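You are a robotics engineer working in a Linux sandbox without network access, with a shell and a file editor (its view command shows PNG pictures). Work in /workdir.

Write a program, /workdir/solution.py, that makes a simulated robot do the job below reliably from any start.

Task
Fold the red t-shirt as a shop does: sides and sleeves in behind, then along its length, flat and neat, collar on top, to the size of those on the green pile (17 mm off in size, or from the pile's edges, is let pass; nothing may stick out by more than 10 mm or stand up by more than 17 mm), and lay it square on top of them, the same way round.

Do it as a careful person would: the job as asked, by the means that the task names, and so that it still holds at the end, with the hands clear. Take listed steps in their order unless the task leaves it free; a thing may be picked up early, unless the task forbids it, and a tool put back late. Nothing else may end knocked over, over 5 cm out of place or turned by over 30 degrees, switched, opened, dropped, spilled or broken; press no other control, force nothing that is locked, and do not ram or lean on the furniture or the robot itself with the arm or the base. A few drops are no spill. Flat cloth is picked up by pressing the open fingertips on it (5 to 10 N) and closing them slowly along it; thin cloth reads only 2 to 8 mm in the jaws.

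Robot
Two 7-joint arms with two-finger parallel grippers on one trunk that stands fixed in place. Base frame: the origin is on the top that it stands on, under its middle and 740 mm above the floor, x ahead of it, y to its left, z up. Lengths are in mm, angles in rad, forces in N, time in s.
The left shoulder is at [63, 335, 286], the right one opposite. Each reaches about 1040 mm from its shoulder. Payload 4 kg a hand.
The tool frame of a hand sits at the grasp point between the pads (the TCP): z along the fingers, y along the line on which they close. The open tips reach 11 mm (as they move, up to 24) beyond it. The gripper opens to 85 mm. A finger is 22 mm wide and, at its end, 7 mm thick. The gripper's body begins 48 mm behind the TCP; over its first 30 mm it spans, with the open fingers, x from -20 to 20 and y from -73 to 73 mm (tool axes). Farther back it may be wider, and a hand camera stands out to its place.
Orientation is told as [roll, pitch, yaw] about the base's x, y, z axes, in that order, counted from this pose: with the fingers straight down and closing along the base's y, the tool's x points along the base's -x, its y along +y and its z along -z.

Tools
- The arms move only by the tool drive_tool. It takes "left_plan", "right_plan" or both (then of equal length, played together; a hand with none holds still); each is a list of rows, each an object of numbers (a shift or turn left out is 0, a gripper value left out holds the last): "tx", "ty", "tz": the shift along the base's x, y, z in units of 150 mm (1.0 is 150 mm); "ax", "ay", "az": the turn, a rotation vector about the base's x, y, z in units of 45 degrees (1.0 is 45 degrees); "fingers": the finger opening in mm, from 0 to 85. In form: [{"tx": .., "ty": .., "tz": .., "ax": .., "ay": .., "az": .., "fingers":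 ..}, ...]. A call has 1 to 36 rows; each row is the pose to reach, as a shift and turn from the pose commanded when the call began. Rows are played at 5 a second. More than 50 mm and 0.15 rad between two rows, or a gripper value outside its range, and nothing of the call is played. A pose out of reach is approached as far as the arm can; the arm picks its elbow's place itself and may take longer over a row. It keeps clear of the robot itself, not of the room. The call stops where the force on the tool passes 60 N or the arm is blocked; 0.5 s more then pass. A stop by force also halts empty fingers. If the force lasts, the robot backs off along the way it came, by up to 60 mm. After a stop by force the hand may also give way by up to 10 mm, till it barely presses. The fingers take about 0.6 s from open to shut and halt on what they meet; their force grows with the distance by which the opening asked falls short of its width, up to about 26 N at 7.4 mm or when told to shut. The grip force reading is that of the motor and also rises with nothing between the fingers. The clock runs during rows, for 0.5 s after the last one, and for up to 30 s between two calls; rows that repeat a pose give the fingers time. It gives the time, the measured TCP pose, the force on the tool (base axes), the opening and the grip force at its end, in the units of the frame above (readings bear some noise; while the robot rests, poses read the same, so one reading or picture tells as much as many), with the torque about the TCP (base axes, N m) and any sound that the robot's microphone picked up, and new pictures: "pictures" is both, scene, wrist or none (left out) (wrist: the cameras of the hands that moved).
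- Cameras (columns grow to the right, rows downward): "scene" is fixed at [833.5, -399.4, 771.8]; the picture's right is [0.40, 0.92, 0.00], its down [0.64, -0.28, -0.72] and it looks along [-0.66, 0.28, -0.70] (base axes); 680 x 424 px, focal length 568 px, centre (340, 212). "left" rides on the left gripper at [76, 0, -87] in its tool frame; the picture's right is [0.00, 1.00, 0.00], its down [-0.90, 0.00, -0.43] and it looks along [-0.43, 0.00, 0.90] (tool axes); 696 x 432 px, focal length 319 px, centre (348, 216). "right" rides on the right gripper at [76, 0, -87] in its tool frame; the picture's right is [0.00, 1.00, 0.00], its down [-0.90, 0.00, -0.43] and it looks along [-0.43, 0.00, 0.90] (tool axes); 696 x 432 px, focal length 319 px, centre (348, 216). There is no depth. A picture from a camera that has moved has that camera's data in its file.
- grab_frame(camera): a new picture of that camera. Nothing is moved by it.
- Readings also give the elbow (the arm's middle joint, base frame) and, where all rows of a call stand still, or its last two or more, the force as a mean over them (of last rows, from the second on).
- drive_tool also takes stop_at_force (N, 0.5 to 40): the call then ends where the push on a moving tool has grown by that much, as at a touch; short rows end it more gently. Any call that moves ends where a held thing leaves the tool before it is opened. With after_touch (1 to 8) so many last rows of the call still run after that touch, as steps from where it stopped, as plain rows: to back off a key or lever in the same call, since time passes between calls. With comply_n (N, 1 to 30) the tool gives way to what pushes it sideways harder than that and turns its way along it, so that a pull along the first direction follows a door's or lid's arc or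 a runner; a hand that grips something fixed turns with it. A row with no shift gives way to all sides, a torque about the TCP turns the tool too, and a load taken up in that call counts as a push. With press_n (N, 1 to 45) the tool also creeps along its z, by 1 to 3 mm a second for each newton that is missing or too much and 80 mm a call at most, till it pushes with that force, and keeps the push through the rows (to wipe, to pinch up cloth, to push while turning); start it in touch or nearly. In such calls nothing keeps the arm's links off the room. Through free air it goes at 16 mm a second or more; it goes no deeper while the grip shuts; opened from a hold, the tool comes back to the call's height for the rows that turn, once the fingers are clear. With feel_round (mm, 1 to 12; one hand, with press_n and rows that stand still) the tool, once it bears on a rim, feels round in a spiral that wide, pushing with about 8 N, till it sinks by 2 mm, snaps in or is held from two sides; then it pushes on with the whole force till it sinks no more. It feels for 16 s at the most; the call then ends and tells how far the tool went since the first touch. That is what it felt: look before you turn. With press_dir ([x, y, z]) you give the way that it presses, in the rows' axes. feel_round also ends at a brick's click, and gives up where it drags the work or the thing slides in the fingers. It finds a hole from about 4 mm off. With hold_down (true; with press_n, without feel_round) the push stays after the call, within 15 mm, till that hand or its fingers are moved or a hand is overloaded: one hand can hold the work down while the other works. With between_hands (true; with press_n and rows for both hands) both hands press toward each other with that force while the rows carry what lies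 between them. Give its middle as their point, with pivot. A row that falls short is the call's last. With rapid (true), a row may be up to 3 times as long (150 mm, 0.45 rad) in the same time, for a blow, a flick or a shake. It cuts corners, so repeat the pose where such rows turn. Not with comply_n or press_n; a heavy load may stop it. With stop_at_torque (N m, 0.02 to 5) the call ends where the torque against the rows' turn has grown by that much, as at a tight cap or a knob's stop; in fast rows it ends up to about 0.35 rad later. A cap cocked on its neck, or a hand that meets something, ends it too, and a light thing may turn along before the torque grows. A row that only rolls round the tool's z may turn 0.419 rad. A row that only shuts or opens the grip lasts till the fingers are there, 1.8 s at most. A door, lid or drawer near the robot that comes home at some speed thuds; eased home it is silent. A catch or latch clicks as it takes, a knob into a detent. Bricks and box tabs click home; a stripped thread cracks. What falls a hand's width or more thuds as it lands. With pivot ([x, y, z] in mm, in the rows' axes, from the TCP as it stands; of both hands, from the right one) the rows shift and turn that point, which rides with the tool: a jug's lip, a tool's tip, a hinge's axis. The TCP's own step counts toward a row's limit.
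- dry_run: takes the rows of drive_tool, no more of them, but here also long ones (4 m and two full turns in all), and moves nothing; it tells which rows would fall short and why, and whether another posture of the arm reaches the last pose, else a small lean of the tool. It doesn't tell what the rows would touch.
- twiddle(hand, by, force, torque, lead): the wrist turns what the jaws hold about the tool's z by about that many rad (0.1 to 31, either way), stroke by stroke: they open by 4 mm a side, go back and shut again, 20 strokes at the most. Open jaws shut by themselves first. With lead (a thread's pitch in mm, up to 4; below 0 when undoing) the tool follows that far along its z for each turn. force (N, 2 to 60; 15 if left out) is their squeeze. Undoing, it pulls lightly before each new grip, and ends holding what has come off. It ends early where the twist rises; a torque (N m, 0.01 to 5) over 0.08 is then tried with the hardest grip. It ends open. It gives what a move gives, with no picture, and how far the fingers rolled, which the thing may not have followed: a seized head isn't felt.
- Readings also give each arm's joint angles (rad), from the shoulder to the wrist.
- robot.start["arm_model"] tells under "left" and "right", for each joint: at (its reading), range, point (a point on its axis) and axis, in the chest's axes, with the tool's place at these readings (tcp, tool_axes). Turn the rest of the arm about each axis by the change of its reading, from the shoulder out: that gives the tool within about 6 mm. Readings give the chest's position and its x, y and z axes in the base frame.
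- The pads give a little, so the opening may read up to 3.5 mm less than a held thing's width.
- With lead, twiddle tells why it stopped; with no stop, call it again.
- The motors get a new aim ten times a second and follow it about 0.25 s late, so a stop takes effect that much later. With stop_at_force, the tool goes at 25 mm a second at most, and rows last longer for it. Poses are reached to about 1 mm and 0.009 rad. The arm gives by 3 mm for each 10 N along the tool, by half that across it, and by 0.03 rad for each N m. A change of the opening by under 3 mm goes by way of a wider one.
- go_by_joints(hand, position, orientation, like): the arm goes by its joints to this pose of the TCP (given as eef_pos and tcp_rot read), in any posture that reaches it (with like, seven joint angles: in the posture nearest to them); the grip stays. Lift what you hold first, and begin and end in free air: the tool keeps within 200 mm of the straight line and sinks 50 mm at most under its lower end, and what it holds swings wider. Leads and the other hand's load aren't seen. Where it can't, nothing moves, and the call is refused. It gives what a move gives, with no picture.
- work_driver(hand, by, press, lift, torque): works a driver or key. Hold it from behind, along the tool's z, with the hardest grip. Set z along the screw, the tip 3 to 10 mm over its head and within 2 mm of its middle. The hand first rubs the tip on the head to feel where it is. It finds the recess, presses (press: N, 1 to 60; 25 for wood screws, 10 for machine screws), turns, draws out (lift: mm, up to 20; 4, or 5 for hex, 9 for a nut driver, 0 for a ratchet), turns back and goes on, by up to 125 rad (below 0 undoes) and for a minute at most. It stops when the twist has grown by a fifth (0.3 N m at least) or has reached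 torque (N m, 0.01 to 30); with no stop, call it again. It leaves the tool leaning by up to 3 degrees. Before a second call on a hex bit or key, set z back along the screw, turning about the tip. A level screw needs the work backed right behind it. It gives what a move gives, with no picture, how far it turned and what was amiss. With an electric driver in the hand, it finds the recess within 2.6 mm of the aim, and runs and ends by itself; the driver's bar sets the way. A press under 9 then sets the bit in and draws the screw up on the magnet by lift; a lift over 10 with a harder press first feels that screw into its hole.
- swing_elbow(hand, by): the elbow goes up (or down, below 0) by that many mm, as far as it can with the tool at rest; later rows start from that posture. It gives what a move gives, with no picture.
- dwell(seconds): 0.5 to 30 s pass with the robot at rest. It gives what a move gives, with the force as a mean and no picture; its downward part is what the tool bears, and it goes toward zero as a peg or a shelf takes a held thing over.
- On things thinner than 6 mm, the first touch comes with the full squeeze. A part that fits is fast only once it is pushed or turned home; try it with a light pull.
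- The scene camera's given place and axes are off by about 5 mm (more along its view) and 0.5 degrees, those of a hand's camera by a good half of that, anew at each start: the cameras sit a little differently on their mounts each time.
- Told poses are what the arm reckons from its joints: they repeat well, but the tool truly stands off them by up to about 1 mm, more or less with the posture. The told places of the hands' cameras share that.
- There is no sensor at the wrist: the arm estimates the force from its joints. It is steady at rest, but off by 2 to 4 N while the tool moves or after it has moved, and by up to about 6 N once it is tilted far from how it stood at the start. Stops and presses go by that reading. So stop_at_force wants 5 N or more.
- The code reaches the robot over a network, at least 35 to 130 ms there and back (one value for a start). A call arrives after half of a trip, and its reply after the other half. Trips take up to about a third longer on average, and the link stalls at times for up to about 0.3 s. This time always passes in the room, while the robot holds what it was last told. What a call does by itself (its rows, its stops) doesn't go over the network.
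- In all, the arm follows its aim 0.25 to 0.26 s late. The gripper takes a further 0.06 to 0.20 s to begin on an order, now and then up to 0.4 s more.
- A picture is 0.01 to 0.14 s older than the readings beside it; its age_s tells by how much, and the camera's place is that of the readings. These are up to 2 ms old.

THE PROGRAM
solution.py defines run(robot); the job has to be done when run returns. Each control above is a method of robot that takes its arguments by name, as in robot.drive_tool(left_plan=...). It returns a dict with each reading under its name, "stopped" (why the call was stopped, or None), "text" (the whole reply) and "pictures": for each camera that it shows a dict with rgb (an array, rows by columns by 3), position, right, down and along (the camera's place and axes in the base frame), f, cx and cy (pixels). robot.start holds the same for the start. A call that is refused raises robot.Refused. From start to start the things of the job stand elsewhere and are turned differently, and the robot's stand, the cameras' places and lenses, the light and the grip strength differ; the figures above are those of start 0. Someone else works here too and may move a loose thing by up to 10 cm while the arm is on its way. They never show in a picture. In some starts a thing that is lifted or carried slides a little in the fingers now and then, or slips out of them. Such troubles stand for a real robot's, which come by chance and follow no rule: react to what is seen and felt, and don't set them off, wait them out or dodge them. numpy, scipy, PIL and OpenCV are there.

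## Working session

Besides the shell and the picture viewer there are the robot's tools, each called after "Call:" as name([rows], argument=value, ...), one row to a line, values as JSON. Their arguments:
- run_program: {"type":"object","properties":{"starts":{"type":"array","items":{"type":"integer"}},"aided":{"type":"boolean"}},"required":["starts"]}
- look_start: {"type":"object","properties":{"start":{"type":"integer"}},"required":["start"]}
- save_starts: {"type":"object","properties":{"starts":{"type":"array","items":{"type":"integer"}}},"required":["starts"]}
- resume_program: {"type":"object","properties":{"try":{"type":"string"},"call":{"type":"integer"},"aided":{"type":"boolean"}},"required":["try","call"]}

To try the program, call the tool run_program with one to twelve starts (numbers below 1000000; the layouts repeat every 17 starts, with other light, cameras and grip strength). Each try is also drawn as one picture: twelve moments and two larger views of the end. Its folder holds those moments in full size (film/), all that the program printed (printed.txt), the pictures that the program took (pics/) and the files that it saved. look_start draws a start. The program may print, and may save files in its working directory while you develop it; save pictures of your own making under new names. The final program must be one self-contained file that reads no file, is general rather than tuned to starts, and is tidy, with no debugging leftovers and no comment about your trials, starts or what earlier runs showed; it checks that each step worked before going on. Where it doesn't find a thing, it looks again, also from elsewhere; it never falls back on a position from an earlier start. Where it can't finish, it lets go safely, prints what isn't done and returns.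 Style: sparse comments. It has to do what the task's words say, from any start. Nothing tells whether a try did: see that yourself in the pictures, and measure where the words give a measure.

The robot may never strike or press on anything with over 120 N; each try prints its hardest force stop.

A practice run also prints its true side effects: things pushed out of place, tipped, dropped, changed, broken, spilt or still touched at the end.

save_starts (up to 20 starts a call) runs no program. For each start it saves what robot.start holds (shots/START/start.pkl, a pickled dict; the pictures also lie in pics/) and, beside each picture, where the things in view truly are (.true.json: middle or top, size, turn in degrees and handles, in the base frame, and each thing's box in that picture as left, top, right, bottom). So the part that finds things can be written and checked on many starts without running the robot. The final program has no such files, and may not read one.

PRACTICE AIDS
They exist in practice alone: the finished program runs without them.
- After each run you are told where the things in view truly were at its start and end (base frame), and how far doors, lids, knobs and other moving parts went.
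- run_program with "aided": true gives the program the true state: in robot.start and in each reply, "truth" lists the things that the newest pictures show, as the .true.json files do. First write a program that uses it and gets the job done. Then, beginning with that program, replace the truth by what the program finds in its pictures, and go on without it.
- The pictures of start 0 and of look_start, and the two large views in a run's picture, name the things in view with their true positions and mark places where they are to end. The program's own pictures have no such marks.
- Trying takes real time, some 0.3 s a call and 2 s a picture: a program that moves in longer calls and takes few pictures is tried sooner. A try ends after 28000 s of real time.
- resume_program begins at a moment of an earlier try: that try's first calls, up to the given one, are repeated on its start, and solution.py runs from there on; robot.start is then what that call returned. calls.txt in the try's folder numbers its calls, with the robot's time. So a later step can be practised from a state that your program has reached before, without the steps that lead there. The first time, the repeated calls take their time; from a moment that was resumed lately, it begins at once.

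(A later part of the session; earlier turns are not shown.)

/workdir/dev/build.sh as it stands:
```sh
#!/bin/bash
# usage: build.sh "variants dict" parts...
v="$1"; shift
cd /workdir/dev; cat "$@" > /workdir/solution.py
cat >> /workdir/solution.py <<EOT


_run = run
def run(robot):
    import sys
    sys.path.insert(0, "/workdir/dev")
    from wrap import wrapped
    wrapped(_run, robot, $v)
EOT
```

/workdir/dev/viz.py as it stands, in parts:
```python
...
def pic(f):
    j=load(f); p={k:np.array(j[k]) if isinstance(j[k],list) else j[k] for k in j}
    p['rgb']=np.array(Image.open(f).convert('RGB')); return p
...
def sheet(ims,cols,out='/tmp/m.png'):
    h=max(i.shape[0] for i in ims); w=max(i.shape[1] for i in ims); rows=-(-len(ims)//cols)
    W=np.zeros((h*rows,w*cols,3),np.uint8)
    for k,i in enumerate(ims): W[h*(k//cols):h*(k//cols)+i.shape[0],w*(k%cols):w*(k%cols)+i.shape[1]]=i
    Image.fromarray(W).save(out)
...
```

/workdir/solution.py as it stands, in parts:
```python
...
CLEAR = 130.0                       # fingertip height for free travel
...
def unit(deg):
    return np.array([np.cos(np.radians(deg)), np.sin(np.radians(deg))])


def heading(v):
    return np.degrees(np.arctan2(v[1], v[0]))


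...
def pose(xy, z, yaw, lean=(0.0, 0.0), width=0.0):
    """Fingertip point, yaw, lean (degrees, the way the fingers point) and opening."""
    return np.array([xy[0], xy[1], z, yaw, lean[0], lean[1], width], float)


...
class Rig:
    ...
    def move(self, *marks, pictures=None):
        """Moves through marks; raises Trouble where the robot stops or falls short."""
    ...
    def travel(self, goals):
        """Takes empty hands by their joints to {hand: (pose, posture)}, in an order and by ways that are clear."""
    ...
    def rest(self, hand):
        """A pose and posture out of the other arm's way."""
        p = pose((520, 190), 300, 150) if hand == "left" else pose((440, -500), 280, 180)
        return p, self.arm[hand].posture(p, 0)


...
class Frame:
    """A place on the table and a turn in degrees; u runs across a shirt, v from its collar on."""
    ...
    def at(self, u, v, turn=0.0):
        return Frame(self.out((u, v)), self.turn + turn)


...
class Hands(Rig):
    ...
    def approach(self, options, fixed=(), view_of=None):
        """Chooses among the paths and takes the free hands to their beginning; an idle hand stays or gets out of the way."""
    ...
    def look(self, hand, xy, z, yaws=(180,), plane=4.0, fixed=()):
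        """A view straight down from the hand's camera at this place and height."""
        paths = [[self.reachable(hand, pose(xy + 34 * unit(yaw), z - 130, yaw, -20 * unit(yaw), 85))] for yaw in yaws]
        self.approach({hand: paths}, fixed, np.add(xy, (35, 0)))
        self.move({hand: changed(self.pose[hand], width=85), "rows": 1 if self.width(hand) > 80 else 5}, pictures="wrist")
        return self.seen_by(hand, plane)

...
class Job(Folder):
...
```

```bash
cd /workdir/dev; cat p5_fold.py p6_job.py; sed -n 298,314p p1_motion.py
```

```text
# ---------------------------------------------------------------- folding

CREASE = 81.0                           # from the shirt's middle line to a side fold
FOLD = 226.0                            # from the collar's tips to the fold across
TAUT = 10.0                             # the hands draw a fold line out by this much
FOUR_PLY = 5.5                          # least thickness of a pinch that has the folded-in side too
STRIP = Frame((393, -452), 3)           # where the shirt lies once its sides are in
ALONG = np.arange(50, 411, 45)          # places along the strip


class Folder(Spreader):
    pile_view = None

    def find_pile(self):
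        """Finds the top shirt of the green pile, from straight above it."""
        near = self.pile and self.pile.out((0, PACKET_LENGTH / 2))
        places = [(310, 200), (300, 60), (230, 280), (330, -200)]
        for _ in range(8):
            if near is None and not places:
                break
            spot = places.pop(0) if near is None else near
            view = self.look("left", spot, 385, range(90, 181, 15), PILE_TOP - 12)
            mask, near = view.pile(), None
            if mask.sum() > 0.15 * PACKET.area:
                frame, off = PACKET.fit(mask, view.seen & ~grown(view.shirt(), 4))
                near = frame.out((0, PACKET_LENGTH / 2))
                print("pile", near, frame.turn, (off < 8).mean(), mask.sum() / PACKET.area)  #dev
                if norm(near - spot) < 30 and (off < 8).mean() > 0.7:
                    self.pile, self.pile_view = frame, (spot, 385, [self.pose["left"][3]])
                    return
        raise Trouble("the green pile is not in sight")

    def close_look(self):
        return Shirt(self.look("right", (324, -225), 510, plane=7))

    def pins(self, shirt, frame, top, bottom):
        """Where the right hand takes the shoulder, at u = top, and the left hand the hem, at u = bottom."""
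        return {"right": frame.out((top, shirt.across(frame, 0, top)[0] + 16)), "left": frame.out((bottom, shirt.across(frame, 0, bottom)[1] - 15))}

    def fold_far_side(self, shirt, frame):
        """Hangs the shirt from its far fold line and lays it out again, that side and its sleeve underneath."""
        pins = self.pins(shirt, frame, CREASE - 6, CREASE - 1)
        middle, span = (pins["left"] + pins["right"]) / 2, norm(pins["left"] - pins["right"]) + TAUT
        turn = nearest(frame.turn, STRIP.turn)
        end, out = STRIP.out((CREASE - 16, 31 + span / 2)), STRIP.axes[0]
        stations = [(middle - 10 * out, 60, turn, 0), (middle - 70 * out, 240, turn, 0)]
        stations += [(end - back * out, z, STRIP.turn + more, lean) for back, z, more, lean in
                     ((255, 365, 5, 0), (255, 335, 5, 0), (235, 245, 4, 5), (163, 160, 3, 10), (80, 75, 1, 15), (25, 24, 0, 20), (0, 13, 0, 20))]
        paths = self.approach({h: [self.grip(h, pins[h], 0, yaw, 40) +
                                   [self.reachable(h, pose(c - SIDE[h] * span / 2 * unit(a + 90), z, yaw + a - turn, -lean * out)) for c, z, a, lean in stations]
                                   for yaw in yaws_for(turn)] for h in HANDS})
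        self.aim(paths, shirt.mask, None)
        self.pinch(paths)
        self.carry(paths, 3, 6, rest=4)
        self.carry(paths, 6, step=35)
        self.release(HANDS, 30)

    def along_fold(self, shirt):
        """The frame that has the far fold on u = CREASE and the collar's tips on v = 0, if the shirt lies well along it."""
        frame, vs = STRIP, np.arange(60, LENGTH - 45, 15)
        for _ in range(3):
            frame = frame.at(0, frame.into(shirt.border)[:, 1].min())
            edge = np.array([shirt.across(frame, 1, v)[1] for v in vs])
            slope, u = np.polyfit(vs, edge, 1)
            frame = frame.at(u - CREASE, 0, -np.degrees(np.arctan(slope)))
        neck, off = shirt.fit(NECK + 1e-3, frame)
        bent, aside, length = np.abs(edge - u - slope * vs).max(), frame.into(neck.origin)[0], frame.into(shirt.border)[:, 1].max()
        hem = [shirt.across(frame, 0, u)[1] for u in (-64, -32, 0, 32, 64)]
        print("edge", frame.origin, "%.1f bent %.1f aside %.1f length %.0f neck %.2f" % (frame.turn, bent, aside, length, share(off, NECK, 8)), np.array(hem))  #dev
        if not shirt.face_up or bent > 8 or abs(aside) > 18 or abs(length - LENGTH - 2) > 16 or np.ptp(hem) > 24:
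            raise Spoilt("the side fold is not straight")
        return frame

    def fold_near_side(self):
        """Raises the near fold line until its side and sleeve hang free, and lays it back over them."""
        shirt = self.close_look()
        frame = self.along_fold(shirt)
        sides = np.array([shirt.across(frame, 1, v)[0] for v in range(220, 410, 30)])
        print("sides", sides)  #dev
        if np.abs(sides + BODY).max() > 28:
            raise Spoilt("the near side does not lie flat")
        pins, out = self.pins(shirt, frame, -CREASE, -CREASE), -frame.axes[0]
        stations = ((35, 55, 0), (80, 125, 0), (155, 172, 0), (150, 150, 0), (98, 108, 8), (55, 55, 16), (28, 22, 22), (17, 14, 22))
        paths = self.approach({h: [self.grip(h, pins[h], 0, yaw, 40, shift=-19 * out) +
                                   [self.reachable(h, pose(pins[h] - back * out - SIDE[h] * TAUT / 2 * frame.axes[1], z, yaw, -lean * out)) for back, z, lean in stations]
                                   for yaw in yaws_for(frame.turn)] for h in HANDS})
        self.aim(paths, shirt.mask, None)
        self.pinch(paths)
        self.carry(paths, 3, 6, step=35, rest=4)
        self.carry(paths, 6, step=25)
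        self.release(HANDS, 30)

    def strip(self):
        """The shirt with both sides in, its frame and its two edges, if it is as wide as it should be."""
        shirt = self.close_look()
        frame = self.along_fold(shirt)
        edges = np.array([shirt.across(frame, 1, v) for v in ALONG])
        widths = edges[:, 1] - edges[:, 0]
        print("widths", np.array([widths]))  #dev
        if widths.min() < 146 or widths.max() > 190:
            raise Spoilt("the strip is not as wide as it should be")
        return shirt, frame, edges

    def crease(self):
        """Presses both side folds, so that they stay shut while the strip hangs."""
        _, frame, edges = self.strip()
        near, far = (frame.out(np.c_[edges[:, k] + inset, ALONG]) for k, inset in enumerate((10, -10)))
        self.pat("right", np.vstack([far[::-1], near]), 1, frame.turn + 90)

    def hanging(self, fold, early, late, ahead):
        """Paths that hang the strip from its fold line and lay it on the pile, collar first.

        The hands pinch near the middle, where the folded-in sides hang in balance, and so they lean apart. Over the pile
        both lean by `ahead` toward the collar, and away from the wall: by `early` as the collar lands, by `late` at the end.
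        The cloth hangs the way the fingers point, so the hands keep a little to the other side.
        """
        half, apart = self.var.get("u", 30), self.var.get("apart", 25.5)
        goal = Frame(self.pile.out((0, PACKET_LENGTH - 20)), nearest(self.pile.turn, fold.turn))
        first, last = min(3 + 0.8 * early, 16), 0.22 * late - 1
        over, way, high = goal.out((first, -213)), goal.axes[1], PILE_TOP + 255
        stations = [(fold.origin, z, fold.turn, 0, 0) for z in (60, 170, high)]
        stations += [(fold.origin + (t ** 2, t) * (over - fold.origin), high, fold.turn + t * (goal.turn - fold.turn), t * ahead, t * early)
                     for t in (0.2, 0.4, 0.6, 0.8, 1)]
        stations += [(goal.out((first + t * (last - first), -back)), PILE_TOP + z, goal.turn, lean, early + t * (late - early)) for back, z, lean, t in
                     ((213, 220, ahead, 0), (175, 183, ahead, 0.1), (115, 118, ahead, 0.6), (50, 50, 20, 1), (15, 26, 20, 1), (0, 20, 20, 1))]
        return {h: [self.grip(h, fold.out((s * half, 0)), 3, yaw, 44, -s * apart * fold.axes[0]) +
                    [self.reachable(h, pose(c + s * half * unit(a), z, yaw + a - fold.turn, -lean * way - (s * apart + side) * unit(a)))
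                     for c, z, a, lean, side in stations] for yaw in yaws_for(fold.turn + 90)] for h, s in SIDE.items()}

    def fold_and_stack(self):
        self.find_pile()
        shirt, frame, edges = self.strip()
        fold = frame.at(edges[ALONG < 300].mean(), FOLD)
        sides = ((0, 0), (0, 10), (6, 12), (6, 20), (12, 20), (8, 30), (16, 30), (28, 30))
        paths = self.approach(self.best_of((self.hanging(fold, *side, ahead) for side in sides for ahead in (28, 20)), 5))
        self.aim(paths, shirt.mask & ~shirt.view.white(), together=True)
        self.pinch(paths)
        for hand, path in paths.items():
            if self.thickness(hand) < FOUR_PLY:
                print("== again", hand)  #dev
                self.pinch({hand: [changed(p, xy=p[:2] + 7 * SIDE[hand] * fold.axes[0], z=p[2] - 1) for p in path]})
                if self.thickness(hand) < FOUR_PLY:
                    raise Trouble("the %s hand did not get both layers" % hand)
        self.carry(paths, 3, 9, step=40)
        self.carry(paths, 9, 11, step=30, rest=6)
        self.carry(paths, 11, step=25)
        self.release(HANDS, 34)

    def packet(self):
        """A view of the folded shirt on the pile, and its border in the pile's frame."""
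        view = self.look("left", *self.pile_view, PILE_TOP + 13)
        mask = with_print(view.shirt())
        if mask.sum() < 0.5 * PACKET.area:
            raise Spoilt("the shirt does not lie on the pile")
        local = self.pile.into(border(mask, 2)[0])
        edges = np.r_[local.min(0), local.max(0)] - (-PACKET_WIDTH / 2, 0, PACKET_WIDTH / 2, PACKET_LENGTH)  #dev
        print("packet edges", edges, "size", np.ptp(local, axis=0), "green", opened(view.green(), 3).sum())  #dev
        profile = np.array([ends(local, 1, v, 6) for v in range(35, 210, 28)])  #dev
        print("profile", np.array([profile[:, 0]]).round(), np.array([profile[:, 1]]).round(), np.diff(profile).T.round())  #dev
        return view, local

    def smooth(self):
        """Pats the packet flat, along its middle and then along its sides."""
        local, vs = self.packet()[1], np.arange(44, 201, 39)
        edges = np.array([ends(local, 1, v, 25) for v in vs]) + (18, -18)
        lines = [np.c_[edges @ (1 - t, t), vs][::(-1) ** k] for k, t in enumerate((0.66, 0.34, 0, 1))]
        self.pat("left", self.pile.out(np.vstack(lines)), PILE_TOP + 6, self.pile.turn + 90)

    def faults(self):
        """How far the packet is off the pile, each measure as a share of what is let pass."""
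        view, local = self.packet()
        low, high, size = local.min(0), local.max(0), np.array([PACKET_WIDTH, PACKET_LENGTH])
        sides = np.array([ends(local, 1, v, 5) for v in np.linspace(low[1] + 35, high[1] - 15, 20)]) * (-1, 1)
        return {"its size": np.abs(high - low - size).max() / 17,
                "its edges": np.abs(np.r_[low, high - size] + np.tile((PACKET_WIDTH / 2, 0), 2)).max() / 17,
                "what sticks out": (sides.max(0) - np.percentile(sides, 70, axis=0)).max() / 10,
                "the bare part of the pile": opened(view.green(), 3).sum() / (17 * PACKET_LENGTH)}


# ---------------------------------------------------------------- the job

class Job(Folder):
    STAGES = {"spread": "spreading the shirt and folding its far side in", "fold_near_side": "folding its near side in",
              "crease": "pressing the side folds", "fold_and_stack": "folding it along its length onto the pile",
              "smooth": "patting it flat", "check": "measuring it"}

    def __init__(self, robot):
        super().__init__(robot)
        self.stage, self.steps, self.misses, self.lays, self.worst = 0, 0, 0, [], None

    def ways(self, shirt):
        """The steps that suit the shirt as it lies, the best first."""
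        since_heap = len(list(itertools.takewhile(lambda way: way != self.by_far_ends, self.lays[::-1])))
        if shirt.area > 0.32 and self.misses < 2:
            whole, off = shirt.fit(1.0)
            top, top_off = shirt.fit(0.1 + TOP + NECK)
            hem, hem_off = shirt.fit(0.1 + HEM)
            body, shoulders, bottom = share(off, ~SLEEVES, 10), share(top_off, TOP, 12), share(hem_off, HEM, 12)
            shoulders *= abs(nearest(top.turn - whole.turn, 0)) < 20
            bottom *= abs(nearest(hem.turn - whole.turn, 0)) < 10
            print("area %.2f body %.2f neck %.2f top %.2f hem %.2f up %d" % (shirt.area, body, share(top_off, NECK, 7), shoulders, bottom, shirt.face_up), whole.origin, round(whole.turn % 360))  #dev
            in_place = shirt.face_up and abs(nearest(whole.turn - FLAT.turn, 0)) < 35
            if in_place and body > 0.88 and shoulders > 0.93 and bottom > 0.87 and share(top_off, NECK, 7) > 0.8:
                yield self.fold_far_side, shirt.fit(~SLEEVES + 0.01, whole)[0]
            if since_heap < 8:
                last = self.lays[-1:]
                if bottom > 0.89 and (last == [self.by_shoulders] or shoulders < 0.93 and last != [self.by_hem]):
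                    yield self.by_hem, hem
                if self.lays[-2:] != [self.by_shoulders] * 2 and (shoulders > 0.92 or shoulders > 0.7 and body > 0.55):
                    yield self.by_shoulders, top
                if bottom > 0.89 or bottom > 0.55 and shirt.area > 0.8 and last != [self.by_hem]:
                    yield self.by_hem, hem
        if not self.ground(cells(shirt.mask).mean(0)):
            yield self.by_far_ends, self.lays.count(self.by_far_ends) + self.misses
        yield self.by_left_hand, self.lays.count(self.by_left_hand) + self.misses

    def spread(self):
        """Lays the shirt out once more; True when it lay flat and its first side is folded in."""
        if self.pile is None:
            self.find_pile()
        shirt = self.survey()
        for way, how in self.ways(shirt):
            print("== do", way.__name__)  #dev
            try:
                way(shirt, how)
            except OutOfReach as trouble:
                print("== skip", trouble)  #dev
                if self.lifted:
                    raise
            else:
                self.lays = [] if way == self.fold_far_side else self.lays + [way]
                return way == self.fold_far_side
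        raise Trouble("no part of the shirt is in reach")

    def check(self):
        """A packet that is off, or nearly so, is folded again while there is time."""
        self.worst = max(self.faults().items(), key=lambda fault: fault[1])
        print("== worst", self.worst)  #dev
        if self.worst[1] > self.var.get("limit", 0.88 if self.steps < 45 else 1) and self.steps < self.var.get("redo", 80):
            raise Spoilt("the packet is off in " + self.worst[0])

    def work(self):
        """Goes through the stages; returns what is not done, or None."""
        stages = list(self.STAGES)
        while self.stage < len(stages) and self.steps < self.var.get("n", 120):
            self.lifted, self.steps = False, self.steps + 1
            try:
                if self.stage:  #dev
                    print("== do", stages[self.stage])  #dev
                self.stage += getattr(self, stages[self.stage])() is not False
                self.misses = 0
            except Trouble as trouble:
                print("== trouble", trouble)
                self.misses += 1
                if self.stage and (self.lifted or isinstance(trouble, Spoilt) or self.misses > 3):
                    self.stage, self.misses = 0, 0
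                self.let_go()
        if self.stage < len(stages):
            return ", ".join(list(self.STAGES.values())[self.stage:])
        return "the packet is off in " + self.worst[0] if self.worst[1] > 1 else None


def run(robot):
    job = Job(robot)
    job.var = robot.var  #dev
    job.stage = job.var.get("stage", 0)  #dev
    undone = job.work()
    print("Not done: " + undone if undone else "The shirt lies folded on the pile.")
        rows = self.paced(rows_through({h: self.pose[h] for h in hands}, marks))
        count = len(rows[hands[0]])
        for first in range(0, count, 36):
            self.play({h: rows[h][first:first + 36] for h in hands}, pictures if first + 36 >= count else None)
            if not self.arrived(hands):
                # open fingers that brush cloth count as losing it
                brushed = re.search(r"row (\d+).*left the tool", self.reply["stopped"] or "")
                if brushed and min(rows[h][first:, 6].min() for h in hands) > 20:
                    return self.move(*({h: rows[h][k] for h in hands} for k in range(min(first + int(brushed[1]), count - 1), count)), pictures=pictures)
                raise Trouble("a move fell short: %s" % self.reply["stopped"])

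    def paced(self, rows):
        """Checks rows against the wall and the other arm, and splits those in which a joint would run too fast."""
        paths = {h: np.array([self.pose[h]] + rows[h]) for h in rows}
        postures = {h: self.arm[h].follow(self.joints(h)[None], paths[h][None], 1)[0][0] if h in rows else self.joints(h)[None] for h in HANDS}
        left, right = (self.arm[h].balls(postures[h]) for h in HANDS)
        for room in (ROOM_LEFT + 15 - (left[:, 1:, 1] + left[:, 1:, 3]).max(1), gaps(left, right) + 19):
```

```bash
cd /workdir/dev; cat wrap.py p9_once.py p9_scan.py summ.sh t21.py; ls /workdir/runs | tail -15; ls /workdir/runs/036_start8; cat /workdir/runs/036_start8/printed.txt | head -100
```

```text
import os, sys, time, json, pickle, traceback
import numpy as np
np.set_printoptions(precision=1, suppress=True, linewidth=200)
class Logged:
    def __init__(self, robot, var):
        self._r, self.var, self.start, self.Refused = robot, var, robot.start, robot.Refused
        self.last = robot.start; self.t0 = time.time(); self.n = 0; self.truth = {}; self.note(robot.start)
    def note(self, r):
        for th in r.get("truth") or []:
            self.truth[th["name"]] = th
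    def shirt(self):
        return self.truth["red t-shirt"]
    def __getattr__(self, name):
        f = getattr(self._r, name)
        def call(**kw):
            r = f(**kw); self.n += 1; self.note(r)
            if name != "dry_run":
                J = lambda x: {h: x[h + "_joint angles"] for h in ("left", "right")}
                if "runs" in os.getcwd():
                    with open("joints.jsonl", "a") as o: o.write(json.dumps(dict(n=self.n, name=name, kw=kw, q0=J(self.last), q1=J(r), stopped=r.get("stopped")), default=float) + "\n")
                self.last = r
            if name == "dry_run": print("#%d dry" % self.n, r["text"]); return r
            hands = [h for h in ("left", "right") if h + "_plan" in kw or kw.get("hand") == h]
            s = "#%d %s t%.1f r%.0f" % (self.n, name[:5], r.get("time", 0), time.time() - self.t0)
            for h in hands:
                s += " | %s %s F%s w%.1f/%.0f" % (h[0], np.round(r[h + "_eef_pos"]).astype(int).tolist(), np.round(r[h + "_force"]).astype(int).tolist(), r[h + "_width"], r[h + "_finger_force"])
            if r.get("pictures"): s += " pics:" + ",".join(r["pictures"])
            if r.get("stopped"): s += " STOPPED " + r["stopped"]
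            for line in r.get("text", "").split("\n"):
                if "leant" in line or "out of reach" in line or ("sound" in line) or "heard" in line or "would" in line or "left the" in line: s += " !! " + line
            print(s)
            th = [t for t in r.get("truth") or [] if t["name"] == "red t-shirt"]
            if th and str(th) != getattr(self, "_last", None) and any(r[h + "_width"] < 20 or r[h + "_eef_pos"][2] < 170 for h in hands):
                self._last = str(th); t = th[0]
                print("      T", np.array(t.get("own_corners", []), int).tolist(), "neck", t.get("neck"), "top", t.get("top_z"), "open", t.get("lies_open"), {k: v for k, v in t.items() if k not in ("own_corners", "neck", "top_z", "lies_open", "name")})
            sys.stdout.flush()
            return r
        return call
def wrapped(run, robot, variants):
    import re
    m = re.search(r"start(\d+)", os.getcwd())
    s = int(m.group(1)) if m else getattr(robot, "s", 0)
    m = re.search(r"runs/(\d+)_", os.getcwd())
    if m and "r%d" % int(m.group(1)) in variants: s = "r%d" % int(m.group(1))
    out = sys.stdout
    if "runs" in os.getcwd(): sys.stdout = open("log.txt", "w")
    try:
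        run(Logged(robot, dict(variants.get('all', {}), **variants.get(s, {}))))
    except Exception:
        traceback.print_exc(file=sys.stdout); print(traceback.format_exc()[-300:], file=out)
    finally:
        sys.stdout.flush(); sys.stdout = out


_fetch = Job.by_left_hand
def by_left_hand(self, shirt, attempt):
    _fetch(self, shirt, attempt)
    if self.worst:
        self.steps = 999
Job.by_left_hand = by_left_hand


def run(robot):
    job = Job(robot)
    job.var = robot.var
    job.stage = job.var.get("stage", 0)
    if job.var.get("only"):
        for name in job.var["only"]:
            print("== do", name)
            getattr(job, name)()
        return
    left = job.work()
    print("== end", left)
#!/bin/bash
for d in "$@"; do echo "== ${d##*/}"; grep -E "^== |STOPPED|^Not|^The shirt" $d/log.txt | sed -E 's/== do //; s/== //; s/by_far_ends/E/; s/by_left_hand/L/; s/by_shoulders/S/; s/by_hem/H/; s/fold_far_side/FAR/; s/fold_near_side/NEAR/; s/fold_and_stack/STACK/; s/skip the arms have no room there/-room/; s/skip the cloth lies too near an edge/-edge/; s/trouble the /!/; s/np.float64\(([0-9]\.[0-9]{2})[0-9]*\)/\1/; s/^#([0-9]+).*STOPPED/#\1 STOPPED/' | tr '\n' ' '; echo; done
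import sys,re,json,ast,numpy as np; sys.path.insert(0,'/workdir')
from solution import Frame
np.set_printoptions(precision=0,suppress=True,linewidth=220)
# every packet: strip widths, pinch, true corners before and after, measure
for d in sys.argv[1:]:
    stage=None; T=None; rec={}
    for l in open(d+'/log.txt'):
        if l.startswith('== do'): stage=l[6:].strip()
        m=re.match(r'\s+T (\[\[.*?\]\]) neck (\[.*?\]) top (\S+) open \S+ (\{.*\})',l)
        if m:
            T=np.array(json.loads(m[1])+[json.loads(m[2])]); X=ast.literal_eval(m[4])
            if stage=='fold_and_stack' and 'strip' not in rec and 'fr' in rec: rec['strip']=np.c_[rec['fr'].into(T[:,:2]),T[:,2]]
            if stage=='smooth': rec['end']=np.c_[pile.into(T[:,:2]),T[:,2]]; rec['top']=m[3]; C=np.array(X['corners']); rec['C']=np.c_[pile.into(C[:,:2]),C[:,2]]; rec['mid']=pile.into(X['centre'][:2])
        m=re.match(r'edge \[(.*?)\] (\S+)',l)
        if m and stage=='fold_and_stack': rec={'fr':Frame(np.array(m[1].split(),float),float(m[2]))}
        if l.startswith('widths') and stage=='fold_and_stack': rec['w']=np.array(l.strip()[9:-2].split(),float)
        if l.startswith('choices') and stage=='fold_and_stack': rec['ch']=len(l.strip()[9:-1].split())
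        if l.startswith('#') and stage=='fold_and_stack' and 'strip' in rec or l.startswith('#') and stage=='fold_and_stack' and 'ch' in rec:
            w=re.findall(r'w(\S+)/(\d+)',l)
            if len(w)==2 and float(w[0][0])<15: rec.setdefault('th',[]).append(np.array([float(a)+.04*float(b) for a,b in w]))
        m=re.match(r'pile \[(.*?)\] (\S+)',l)
        if m: pile=Frame(np.array(m[1].split(),float),float(m[2])).at(0,-114.5)
        if l.startswith('packet') and stage=='smooth': rec['before']=float(l.split('size [')[1].split()[0])
        if l.startswith('packet') and stage=='check':
            e=np.array(l.split('[')[1].split(']')[0].split(),float); s=np.array(l.split('size [')[1].split(']')[0].split(),float)
            P=lambda A:' '.join('(%4d %3d)'%tuple(p[:2]) for p in A)
            print(d[-7:],'ch%2d'%rec['ch'],'strip %.0f'%rec['w'][:3].mean(),'pk %.0f>%.0f'%(rec['before'],s[0]),e,'top',rec.get('top'),'th',' '.join('%.1f,%.1f'%tuple(t) for t in rec['th'][::3]),'mid',rec.get('mid'))
            if 'end' in rec and len(sys.argv)<40 and 'V' in __import__('os').environ: print('      S',P(rec['strip']),'\n      E',P(rec['end']),' C',' '.join('(%4d %3d %2d)'%tuple(p) for p in rec['C']))
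035_start26
035_start27
035_start28
036_start1
036_start10
036_start11
036_start13
036_start14
036_start15
036_start16
036_start17
036_start26
036_start3
036_start6
036_start8
calls.txt
film
film.png
joints.jsonl
log.txt
pics
printed.txt
solution.py
```

```bash
cd /workdir/dev; V=1 python3 t21.py ../runs/036_start*; grep -n "== do smooth" -A25 ../runs/036_start8/log.txt | cut -c1-420; tail -15 ../runs/036_start8/calls.txt
```

```text
_start1 ch 9 strip 162 pk 197>195 [-8.  3. -3. -2.] top 71.0 th 6.7,6.6 6.5,6.5 mid [ -3. 121.]
      S (  17 414) ( -19 420) (  45 120) ( -47 119) (  -1  33) 
      E (  26  46) ( -37  23) (  50  70) ( -34  87) ( -13  17)  C (  81 212 58) ( -79 223 50) ( -99  23 45) (  85  24 50)
start11 ch13 strip 157 pk 195>191 [-12.  -1.  -9.   1.] top 79.0 th 4.3,6.4 6.2,5.3 mid [ -6. 120.]
      S (  12 413) ( -20 413) (  43 114) ( -62 109) (   0  21) 
      E (  27  41) ( -42  38) (  29  40) ( -37  73) ( -35   7)  C (  78 209 57) ( -73 226 47) (-113  23 46) (  81  18 47)
start13 ch 1 strip 174 pk 195>196 [-4. -8.  3. -1.] top 75.0 th 7.5,6.4 6.6,5.5 mid [ -1. 121.]
      S (  12 411) ( -34 383) (   0  86) ( -58 120) (   0  24) 
      E (  45  42) ( -40  86) (  10  38) ( -20  79) (   0  -1)  C ( -77 226 53) ( -77   0 41) (  94   9 38) (  78 213 46)
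start14 ch11 strip 171 pk 188>190 [5. 0. 6. 2.] top 71.0 th 5.7,7.0 5.4,6.5 mid [  2. 119.]
      S (  10 415) ( -29 408) (  42 102) ( -53 107) (  19  24) 
      E (   6  35) ( -44  47) (  37  51) ( -48  82) (  21   1)  C (  85 218 52) ( -78 214 58) ( -92  26 51) ( 100   7 41)
start15 ch 1 strip 169 pk 200>196 [ 3. -6. 10. -0.] top 72.0 th 7.2,7.0 6.1,6.4 mid [  6. 122.]
      S (  10 420) ( -28 408) (  50 106) ( -61 129) (  15  26) 
      E (  45  31) ( -28  49) (  43  61) ( -16 101) (  18   8)  C ( -82 215 57) ( -92  16 49) (  95  15 58) (  86 216 51)
start16 ch 9 strip 160 pk 197>198 [ 0. -8.  9. -6.] top 79.0 th 7.4,8.6 6.2,6.4 mid [ -0. 117.]
      S (  11 410) ( -21 415) (  39 120) ( -58 114) (   0  23) 
      E (  61  40) ( -47  32) (  55  56) ( -23  61) ( -15   1)  C ( -81 221 48) (-101  18 54) (  91  15 47) (  73 216 52)
start17 ch 5 strip 165 pk 193>193 [ 0. -4.  4. -1.] top 73.0 th 7.6,8.1 6.3,6.4 mid [ -1. 119.]
      S (   0 416) ( -38 407) (  45 113) ( -58 113) (  13  29) 
      E (  39  27) ( -28  43) (  34  60) ( -43  82) (   6   6)  C ( -83 217 47) ( -89  12 57) (  88  21 60) (  74 217 47)
start26 ch 5 strip 173 pk 198>199 [-12.   1.  -2.   3.] top 73.0 th 5.4,7.0 6.2,6.2 mid [ -5. 123.]
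      S (   7 405) ( -37 407) (  36 118) ( -72 113) (  -3  25) 
      E (  23  44) ( -52  32) (  -2  61) ( -22  72) (  -7   7)  C ( -77 229 51) (-109  39 48) (  80   9 53) (  89 211 48)
_start3 ch 1 strip 161 pk 196>198 [-5. -9.  4. -5.] top 79.0 th 6.4,6.5 6.0,5.9 mid [ -1. 118.]
      S (   8 409) ( -25 408) (  56 110) ( -54 127) (  17  23) 
      E (  38  33) ( -35  27) (  36  48) ( -17  70) (  -3   0)  C (  80 217 54) ( -83 211 47) (-101  14 40) (  77  10 59)
_start6 ch 1 strip 168 pk 209>209 [-12.   0.   8.   2.] top 70.0 th 6.8,6.6 5.8,5.8 mid [  3. 120.]
      S (  10 410) ( -24 407) (  58 111) ( -71 117) (  12  28) 
      E (  54  27) ( -41  29) (  34  55) ( -37  72) (   2   9)  C ( -79 222 52) (-105  20 51) (  91  19 48) (  80 224 50)
_start8 ch 3 strip 164 pk 194>192 [-6. -1. -3. -0.] top 79.0 th 7.3,8.1 6.1,6.7 mid [ -7. 119.]
      S (  14 409) ( -11 413) (  19 111) ( -11  97) (  10  28) 
      E (  38  30) ( -28  28) (   5  72) (  -9  62) ( -15   6)  C (  71 221 47) ( -86 217 48) (-103  11 49) (  71  17 45)
179:== do smooth
180-approach clear 53
181-#89 go_by t400.6 r1848 | l [520, 190, 324] F[-1, 0, 1] w85.2/0
182-#90 go_by t404.6 r1850 | l [287, 227, 278] F[1, 0, 1] w85.2/0
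183-#91 go_by t411.6 r1855 | r [440, -500, 304] F[2, 0, 0] w84.8/0
184-#92 drive t412.4 r1857 | l [287, 227, 278] F[0, 1, 1] w85.2/0 pics:left
185-packet edges [-5.1  2.4 -0.1  5. ] size [194.1 231.5] green 0
186-profile [[-100.  -99.  -97.  -92.  -88.  -82.  -82.]] [[93. 92. 89. 86. 83. 82. 82.]] [[193. 191. 186. 178. 172. 164. 163.]]
187-approach clear 27
188-#93 go_by t416.5 r1860 | l [245, 151, 154] F[0, 0, 1] w85.2/0
189-#94 drive t424.8 r1918 | l [386, 231, 117] F[0, 0, 1] w24.0/0
190-      T [[235, 132, 46], [218, 197, 48], [268, 174, 57], [256, 187, 48]] neck [200.0, 179.0, 43.0] top 78.0 open 0.27 {'centre': [311.0, 196.0, 55.0], 'corners': [[422.0, 138.0, 59.0], [389.0, 294.0, 56.0], [184.0, 265.0, 51.0], [230.0, 96.0, 45.0]]}
191-#95 drive t432.6 r1981 | l [226, 250, 81] F[2, 0, 2] w24.0/0
192-      T [[235, 132, 47], [217, 197, 48], [268, 174, 57], [255, 186, 48]] neck [199.0, 180.0, 43.0] top 79.0 open 0.27 {'centre': [310.0, 196.0, 54.0], 'corners': [[422.0, 138.0, 58.0], [388.0, 295.0, 53.0], [186.0, 271.0, 43.0], [230.0, 97.0, 44.0]]}
193-#96 drive t440.4 r2045 | l [406, 149, 81] F[0, 0, 2] w24.0/0
194-      T [[235, 133, 47], [217, 197, 48], [268, 175, 57], [255, 187, 48]] neck [199.0, 180.0, 43.0] top 79.0 open 0.27 {'centre': [310.0, 198.0, 54.0], 'corners': [[428.0, 147.0, 47.0], [386.0, 299.0, 48.0], [182.0, 266.0, 49.0], [230.0, 98.0, 45.0]]}
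195-#97 drive t447.1 r2101 | l [258, 100, 203] F[0, 1, -1] w24.0/0
196-== do check
197-approach clear 53
198-#98 go_by t451.1 r2104 | l [287, 227, 278] F[0, 0, 1] w24.0/0
199-#99 drive t453.7 r2107 | l [287, 227, 278] F[0, 0, 1] w85.2/0 pics:left
200-packet edges [-5.9 -0.9 -2.8 -0.4] size [192.2 229.6] green 0
201-profile [[-100.  -99.  -98.  -94.  -90.  -84.  -85.]] [[90. 90. 88. 84. 82. 82. 82.]] [[190. 188. 186. 178. 172. 166. 167.]]
202-== worst ('what sticks out', np.float64(0.39547818087570474))
203-== trouble the packet is off in what sticks out
204-approach clear 53
92 412.4 s drive_tool
93 416.5 s go_by_joints
94 424.8 s drive_tool
95 432.6 s drive_tool
96 440.4 s drive_tool
97 447.1 s drive_tool
98 451.1 s go_by_joints
99 453.7 s drive_tool
100 458.6 s go_by_joints
101 459.4 s drive_tool
102 463.4 s go_by_joints
103 464.9 s drive_tool
104 474.2 s drive_tool
105 480.0 s drive_tool
106 483.1 s drive_tool
```

```bash
cd /workdir/dev; cat p9_side.py | head -60; echo ------; cat hmap.py | head -60; echo -----; cat tops.py | head -30; for s in 3 11 16; do grep -n "== do smooth" -A18 ../runs/036_start$s/log.txt | grep -E "^[0-9]+-#|top" | cut -c1-140; done
```

```text
def run(robot):
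    g = Spreader(robot)
    g.var = robot.var
    for xy, yaw in (((370, -330), 90), ((260, -290), 225 - 180)):
        c = np.array([370, -130.0])
        way = unit(heading(c - xy))
        opts = [[pose(xy, z, y, 52 * way, 85) for z in (CLEAR + 10, 40)] for y in (heading(way), heading(way) - 360, heading(way) + 360)]
        paths = g.approach({"right": opts})
        g.move({"right": paths["right"][1]}, {"right": paths["right"][1]}, pictures="both")
------
import sys,glob,re; sys.path.insert(0,'/workdir')
import viz, numpy as np, cv2, solution as S
from solution import *
np.set_printoptions(precision=0,suppress=True,linewidth=200)
def sweep(files,fr,zs,box=(-130,130,-30,260),win=4.5):
    ps=[viz.pic(f) for f in files]
    P=fr.out(np.stack(np.meshgrid(np.arange(box[0],box[1],.8),np.arange(box[2],box[3],.8)),-1))
    gs=[]
    for p in ps:
        g=np.log(p['rgb'].astype('f').sum(2)+20); d=cv2.GaussianBlur(g,(0,0),.8)-cv2.GaussianBlur(g,(0,0),4)
        d=d/np.sqrt(cv2.GaussianBlur(d*d,(0,0),5)+1e-5)
        hid=hidden_by(p,np.zeros((0,4)),85); gs.append((d*(1-hid),(1-hid).astype('f')))
    sc=[]
    for z in zs:
        A=[];W=[]
        for p,(g,ok) in zip(ps,gs):
            u,v,_=project(p,np.concatenate([P,np.full(P.shape[:2]+(1,),z)],-1)); u=(u-.5).astype('f'); v=(v-.5).astype('f')
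            A.append(cv2.remap(g,u,v,cv2.INTER_LINEAR)); W.append(cv2.remap(ok,u,v,cv2.INTER_LINEAR))
        A=np.array(A);W=np.array(W)
        num=A.sum(0)**2-(A*A).sum(0); den=W.sum(0)**2-(W*W).sum(0)
        sc.append(cv2.GaussianBlur(num,(0,0),win/.8)/(cv2.GaussianBlur(den,(0,0),win/.8)+.1))
    sc=np.array(sc); H=zs[sc.argmax(0)]; conf=sc.max(0)
    H=cv2.medianBlur(H.astype('f'),5)
    red=np.ones(H.shape,bool); cols=[]
    for p in ps:
        u,v,_=project(p,np.concatenate([P,H[...,None]],-1)); u=(u-.5).astype('f'); v=(v-.5).astype('f')
        c=cv2.remap(p['rgb'],u,v,cv2.INTER_LINEAR).astype('f'); hid=cv2.remap(1-hidden_by(p,np.zeros((0,4)),85),u,v,cv2.INTER_NEAREST)==0
        red&=hid|(c[...,0]>1.5*c[...,1])&(c[...,1]-c[...,2]<.25*(c[...,0]-c[...,2])); cols.append(c)
    return H,conf,np.median(cols,0),red
def scans(d):
    log=open(d+'/log.txt').read(); fs=sorted(glob.glob(d+'/pics/*t.png'))
    fs=[(f,viz.load(f)['position']) for f in fs]; out=[]
    for k in range(len(fs)-3):
        p=np.array([x[1] for x in fs[k:k+4]])
        if np.abs(np.diff(p[:,:2],axis=0)-np.diff([(55, 0), (0, -60), (-40, -20), (20, 40)],axis=0)).max()<25 and np.ptp(p[:,2])<20: out.append([x[0] for x in fs[k:k+4]])
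    return log,out
if __name__=='__main__':
    ims=[]
    for d in sys.argv[2:]:
        log,ss=scans(d)
        for s,part in zip(ss,np.cumsum([len(x)+7 for x in log.split('== scan')])):
            m=re.findall(r'pile \[(.*?)\] (\S+)',log[:part])[-1]; pile=Frame(np.array(m[0].split(),float),float(m[1])).at(0,-114.5)
            z0=42 if pile.origin[1]>-50 else 0
            H,conf,rgb,red=sweep(s,pile,z0+np.arange(-4,53,1.)); H=H-z0
            m=largest(opened(red,3)); pts=np.argwhere(m)[:,::-1]; m=cv2.fillPoly(np.zeros(m.shape,np.uint8),[cv2.convexHull(pts.astype(np.int32))],1)>0
            inner=~grown(~m,8); h=H[inner]; e=pts*.8+(-130,-30)
            print(d[-11:],'z pct 10/50/90/99.5',np.percentile(h,(10,50,90,99.5)),'conf %.2f'%np.median(conf[inner]),'u',e[:,0].min().round(),e[:,0].max().round(),'v',e[:,1].min().round(),e[:,1].max().round())
            col=cv2.applyColorMap(np.clip((H-5)*255/40,0,255).astype(np.uint8),cv2.COLORMAP_JET)[...,::-1]*m[...,None]
            pair=[np.clip(rgb*1.2,0,255).astype(np.uint8),col.astype(np.uint8)]
            for im in pair:
                im=im[:,::-1].copy(); cv2.rectangle(im,(int(35.5/.8),int(30/.8)),(int(224.5/.8),int(259/.8)),(0,255,0),1); cv2.putText(im,d[-11:],(2,12),0,.4,(255,255,0),1)
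                ims.append(cv2.resize(im,None,fx=.75,fy=.75,interpolation=cv2.INTER_AREA))
    viz.sheet(ims,int(sys.argv[1]))
-----
import sys,glob; sys.path.insert(0,'/workdir/dev')
from viz import *
def downs(d,zmin=380):
    return [f for f in sorted(glob.glob(d+'/pics/*t.png')) if load(f)['position'][2]>zmin and load(f)['along'][2]<-.97 and '000_' not in f]
if __name__=='__main__':
    cols,scale=int(sys.argv[1]),float(sys.argv[2])
    sheet([top(f,z=8,scale=scale,box=(40,540,-500,40) if load(f)['position'][1]<0 else (100,540,-20,450))[0] for d in sys.argv[3:] for f in downs(d)],cols)
199-#98 go_by t419.4 r2056 | l [520, 190, 324] F[1, 0, 0] w85.3/0
200-#99 go_by t423.5 r2059 | l [316, 168, 277] F[0, -2, 2] w85.3/0
201-#100 go_by t431.3 r2066 | r [439, -500, 303] F[1, 0, 2] w85.3/0
202-#101 drive t432.1 r2068 | l [316, 168, 278] F[0, 0, 1] w85.3/0 pics:left
206-#102 go_by t436.9 r2072 | l [257, 100, 154] F[0, -1, 1] w85.3/0
207-#103 drive t445.3 r2147 | l [412, 149, 74] F[1, -2, 4] w24.4/0
208-      T [[246, 89, 46], [240, 159, 43], [261, 91, 54], [283, 145, 57]] neck [213.0, 129.0, 43.0] top 80.0 open 0.28 {'centre': [331.0, 1
209-#104 drive t453.0 r2214 | l [255, 203, 116] F[0, 0, 2] w24.4/0
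210-      T [[246, 88, 46], [239, 160, 43], [261, 90, 53], [282, 145, 54]] neck [212.0, 129.0, 44.0] top 80.0 open 0.28 {'centre': [330.0, 1
211-#105 drive t460.8 r2268 | l [375, 59, 116] F[0, -2, 0] w24.4/0
212-      T [[246, 88, 46], [238, 161, 43], [261, 90, 53], [282, 145, 54]] neck [212.0, 129.0, 43.0] top 79.0 open 0.29 {'centre': [330.0, 1
213-#106 drive t466.1 r2315 | l [258, 46, 202] F[1, -2, 0] w24.4/0
293-#142 go_by t692.4 r3091 | r [440, -500, 305] F[0, 0, 0] w85.2/0
294-#143 go_by t696.5 r3094 | l [520, 190, 324] F[-1, 0, -2] w85.2/0
295-#144 go_by t700.5 r3096 | l [266, 287, 278] F[1, -1, 0] w85.2/0
296-#145 drive t701.3 r3098 | l [266, 287, 278] F[1, -1, 0] w85.2/0 pics:left
300-#146 go_by t706.6 r3102 | l [247, 220, 154] F[0, 1, 1] w85.2/0
301-#147 drive t715.3 r3140 | l [388, 283, 117] F[0, 0, -1] w24.3/0
302-      T [[251, 207, 45], [215, 270, 47], [250, 205, 52], [247, 282, 57]] neck [196.0, 247.0, 43.0] top 79.0 open 0.26 {'centre': [306.0,
303-#148 drive t723.1 r3181 | l [206, 304, 114] F[0, -3, -1] w24.3/0
304-      T [[251, 207, 45], [217, 269, 47], [251, 205, 53], [251, 279, 55]] neck [194.0, 247.0, 43.0] top 79.0 open 0.27 {'centre': [306.0,
305-#149 drive t731.0 r3217 | l [408, 249, 116] F[0, 0, -1] w24.3/0
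306-      T [[250, 209, 45], [215, 270, 47], [250, 207, 52], [248, 282, 56]] neck [191.0, 250.0, 43.0] top 79.0 open 0.27 {'centre': [304.0,
307-#150 drive t738.8 r3248 | l [271, 172, 202] F[-1, -1, -2] w24.3/0
231-#114 go_by t551.5 r2342 | l [520, 189, 324] F[-2, 0, 0] w85.0/0
232-#115 go_by t555.4 r2344 | l [301, 277, 278] F[-2, 0, -1] w85.0/0
233-#116 go_by t562.4 r2349 | r [440, -500, 304] F[0, 1, -1] w85.0/0
234-#117 drive t563.4 r2351 | l [301, 277, 278] F[-2, 0, -1] w85.0/0 pics:left
238-#118 go_by t568.2 r2355 | l [270, 242, 154] F[-2, 0, -1] w85.0/0
239-#119 drive t576.6 r2410 | l [429, 272, 117] F[0, 0, 0] w24.2/0
240-      T [[263, 211, 43], [267, 319, 45], [279, 215, 65], [293, 295, 48]] neck [233.0, 291.0, 43.0] top 80.0 open 0.28 {'centre': [346.0,
241-#120 drive t584.5 r2459 | l [280, 339, 116] F[-1, 0, -1] w24.2/0
242-      T [[263, 212, 43], [266, 319, 46], [278, 215, 65], [292, 292, 46]] neck [231.0, 291.0, 43.0] top 80.0 open 0.28 {'centre': [345.0,
243-#121 drive t592.4 r2512 | l [421, 188, 81] F[0, 0, 0] w24.2/0
244-      T [[263, 212, 43], [265, 321, 45], [279, 216, 65], [292, 294, 47]] neck [231.0, 292.0, 43.0] top 79.0 open 0.28 {'centre': [345.0,
245-#122 drive t599.6 r2563 | l [265, 188, 202] F[-3, 0, 1] w24.2/0
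```

```bash
cd /workdir/dev; for s in 8 3 16 11; do grep -E "^pile" ../runs/036_start$s/log.txt | tail -1; done; grep -n "def scan" -A14 -r v6 v7 old p9_* 2>/dev/null | head -50; cat viz.py | head -50
```

```text
pile [307.3 190.6] 284.01175994669677 1.0 1.0019701242177883
pile [326.2 128.7] 271.79207291088085 0.9758064516129032 0.9606587964673473
pile [342.3 266. ] 264.7658882202809 1.0 1.016258662660845
pile [302.1 267.3] 297.2645085748307 1.0 0.9798556114748129
import json, sys, numpy as np, cv2
from PIL import Image
sys.path.insert(0,'/workdir')
def load(f):
    j=json.load(open(f.replace('.png','.json')))
    return j
def pic(f):
    j=load(f); p={k:np.array(j[k]) if isinstance(j[k],list) else j[k] for k in j}
    p['rgb']=np.array(Image.open(f).convert('RGB')); return p
def top(f, z=3, box=(60,560,-480,80), scale=2, grid=50):
    """top view: up = +x, left = +y"""
    p=pic(f)
    xs=np.arange(box[1],box[0],-1/scale); ys=np.arange(box[3],box[2],-1/scale)
    x,y=np.meshgrid(xs,ys,indexing='ij')
    v=np.stack([x,y,np.full(x.shape,z)],-1)-p['position']; d=np.maximum(v@p['along'],1e-3)
    u=(p['cx']+p['f']*(v@p['right'])/d-.5).astype(np.float32); w=(p['cy']+p['f']*(v@p['down'])/d-.5).astype(np.float32)
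    im=cv2.remap(p['rgb'],u,w,cv2.INTER_CUBIC).copy()
    px=lambda q:(int(round((box[3]-q[1])*scale)),int(round((box[1]-q[0])*scale)))
    if grid:
        for gx in range(-100,700,grid):
            for gy in range(-700,600,grid):
                cv2.drawMarker(im,px((gx,gy)),(0,255,255),cv2.MARKER_CROSS,5,1)
        for gx in range(-100,700,100): cv2.putText(im,str(gx),(2,px((gx,0))[1]),0,.4,(0,0,255),1)
        for gy in range(-700,600,100): cv2.putText(im,str(gy),(px((0,gy))[0]-12,im.shape[0]-3),0,.4,(0,0,255),1)
    cv2.putText(im,f.split('runs/')[-1].replace('/pics',''),(2,12),0,.4,(255,255,0),1)
    return im,px
def sheet(ims,cols,out='/tmp/m.png'):
    h=max(i.shape[0] for i in ims); w=max(i.shape[1] for i in ims); rows=-(-len(ims)//cols)
    W=np.zeros((h*rows,w*cols,3),np.uint8)
    for k,i in enumerate(ims): W[h*(k//cols):h*(k//cols)+i.shape[0],w*(k%cols):w*(k%cols)+i.shape[1]]=i
    Image.fromarray(W).save(out)
if __name__=='__main__':
    cols,scale=int(sys.argv[1]),float(sys.argv[2])
    sheet([top(f,scale=scale)[0] for f in sys.argv[3:]],cols)
```

```bash
cd /workdir/dev; cat > p9_top.py <<'EOF'


def run(robot):
    job = Job(robot)
    job.var = robot.var
    c, turn = job.var["pile"]
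    job.pile = Frame(c, turn).at(0, -114.5)
    print("pile", np.array(c), turn)
    c = np.array(c)
    print("== scan")
    for off in ((55, 0), (0, -60), (-40, -20), (20, 40)):
        job.look("left", c + off, 290, range(90, 181, 15), 55)
    print("== side")
    job.travel({"left": job.rest("left")})
    for back in (-90, -55):
        try:
            way = -unit(back)
            xy = c - 215 * way
            opts = [[pose(xy, z, y, 54 * way, 85) for z in (CLEAR + 10, 20)] for y in (heading(way), heading(way) - 360, heading(way) + 360, heading(way) + 180, heading(way) - 180)]
            paths = job.approach({"right": opts})
            job.move({"right": paths["right"][1]}, {"right": paths["right"][1]}, pictures="wrist")
        except Trouble as t:
            print("no side", t)
EOF
./build.sh "{8:{'pile':((307.3,190.6),284.01)},3:{'pile':((326.2,128.7),271.79)},16:{'pile':((342.3,266.),264.77)},11:{'pile':((302.1,267.3),297.26)}}" $(cat parts) p9_top.py; python3 -c "import ast;ast.parse(open('/workdir/solution.py').read())"
```

```text
(no output)
```

Call:
resume_program(try="036_start8", call=97, aided=true)

```text
start 8: the program ran to its end; ended at 487 s after 14 calls; force stops 0; side effects: none; picture: runs/037_start8/film.png
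truly, at the start (base frame, mm): red t-shirt middle [317.0, -62.0, 26.0], its own corners (two of the hem, then the upper outer ends) [[300.0, -54.0, 1.0], [331.0, -113.0, 1.0], [352.0, -150.0, 5.0], [255.0, 15.0, 1.0]], the middle of its top edge [313.0, -177.0, 1.0], 24% lying open; folded t-shirt middle [303.0, 195.0, 31.0], turned 104.0 degrees; battery cover middle [147.0, -550.0, 16.0], turned 180.0 degrees; folded t-shirt middle [293.0, 182.0, 10.0], turned 101.0 degrees
truly, at the end (base frame, mm): red t-shirt middle [310.0, 197.0, 53.0], its own corners (two of the hem, then the upper outer ends) [[235.0, 133.0, 46.0], [216.0, 197.0, 48.0], [268.0, 175.0, 57.0], [255.0, 187.0, 48.0]], the middle of its top edge [199.0, 178.0, 43.0], 27% lying open; folded t-shirt middle [293.0, 182.0, 10.0], turned 101.0 degrees; folded t-shirt middle [303.0, 195.0, 31.0], turned 104.0 degrees
```

```bash
cd /workdir/dev; cut -c1-200 ../runs/037_start8/log.txt; ls ../runs/037_start8/pics | tail -20; python3 hmap.py 2 ../runs/037_start8
```

```text
pile [307.3 190.6] 284.01
== scan
approach clear 38
#1 go_by t452.0 r2 | l [352, 231, 182] F[0, 1, 1] w24.0/0
#2 drive t453.8 r4 | l [352, 231, 183] F[1, 1, 1] w85.2/0 pics:left
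approach clear 56
#3 go_by t455.6 r5 | l [308, 173, 183] F[1, 0, 0] w85.2/0
#4 drive t456.4 r7 | l [308, 173, 183] F[1, 0, 0] w85.2/0 pics:left
approach clear 34
#5 go_by t462.5 r10 | l [259, 210, 184] F[0, 1, 0] w85.2/0
#6 drive t463.3 r12 | l [259, 210, 184] F[0, 1, 0] w85.2/0 pics:left
approach clear 34
#7 go_by t465.8 r13 | l [300, 260, 184] F[0, 2, 0] w85.2/0
#8 drive t466.6 r15 | l [300, 260, 184] F[0, 2, 0] w85.2/0 pics:left
== side
#9 go_by t471.4 r17 | l [520, 190, 324] F[1, 0, 1] w85.2/0
approach clear 9
#10 go_by t477.5 r20 | r [307, -44, 154] F[-2, -1, 0] w84.8/0
      T [[235, 133, 46], [216, 197, 48], [268, 175, 57], [255, 187, 48]] neck [199.0, 178.0, 43.0] top 76.0 open 0.27 {'centre': [310.0, 197.0, 53.0], 'corners': [[422.0, 138.0, 57.0], [386.0, 299.0, 
#11 drive t478.9 r22 | r [307, -44, 34] F[0, 1, 1] w84.8/0 pics:right
approach clear 67
#12 drive t480.6 r22 | r [308, -43, 146] F[1, 2, 0] w84.8/0
#13 go_by t485.1 r25 | r [442, -2, 154] F[0, 1, 0] w84.8/0
#14 drive t486.5 r26 | r [441, -1, 34] F[-1, 0, 1] w84.8/0 pics:right
133_left.json
133_left.png
135_left.json
135_left.png
137_left.json
137_left.png
140_left.json
140_left.png
143_right.json
143_right.png
146_right.json
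146_right.png
/037_start8 z pct 10/50/90/99.5 [12. 23. 32. 50.] conf 0.33 u -104.0 92.0 v -4.0 228.0
```

```bash
cd /workdir/dev; cp /tmp/m.png /tmp/h.png; python3 -c "
import viz,cv2,numpy as np
ims=[viz.pic('../runs/037_start8/pics/%s_right.png'%k)['rgb'] for k in (143,146)]
ims=[cv2.resize(i[20:260,60:640],None,fx=2,fy=2,interpolation=cv2.INTER_CUBIC) for i in ims]
from PIL import Image
h=np.array(Image.open('/tmp/h.png'));ims.append(cv2.resize(h,None,fx=1.7,fy=1.7))
viz.sheet(ims,1)"
```

```text
(no output)
```

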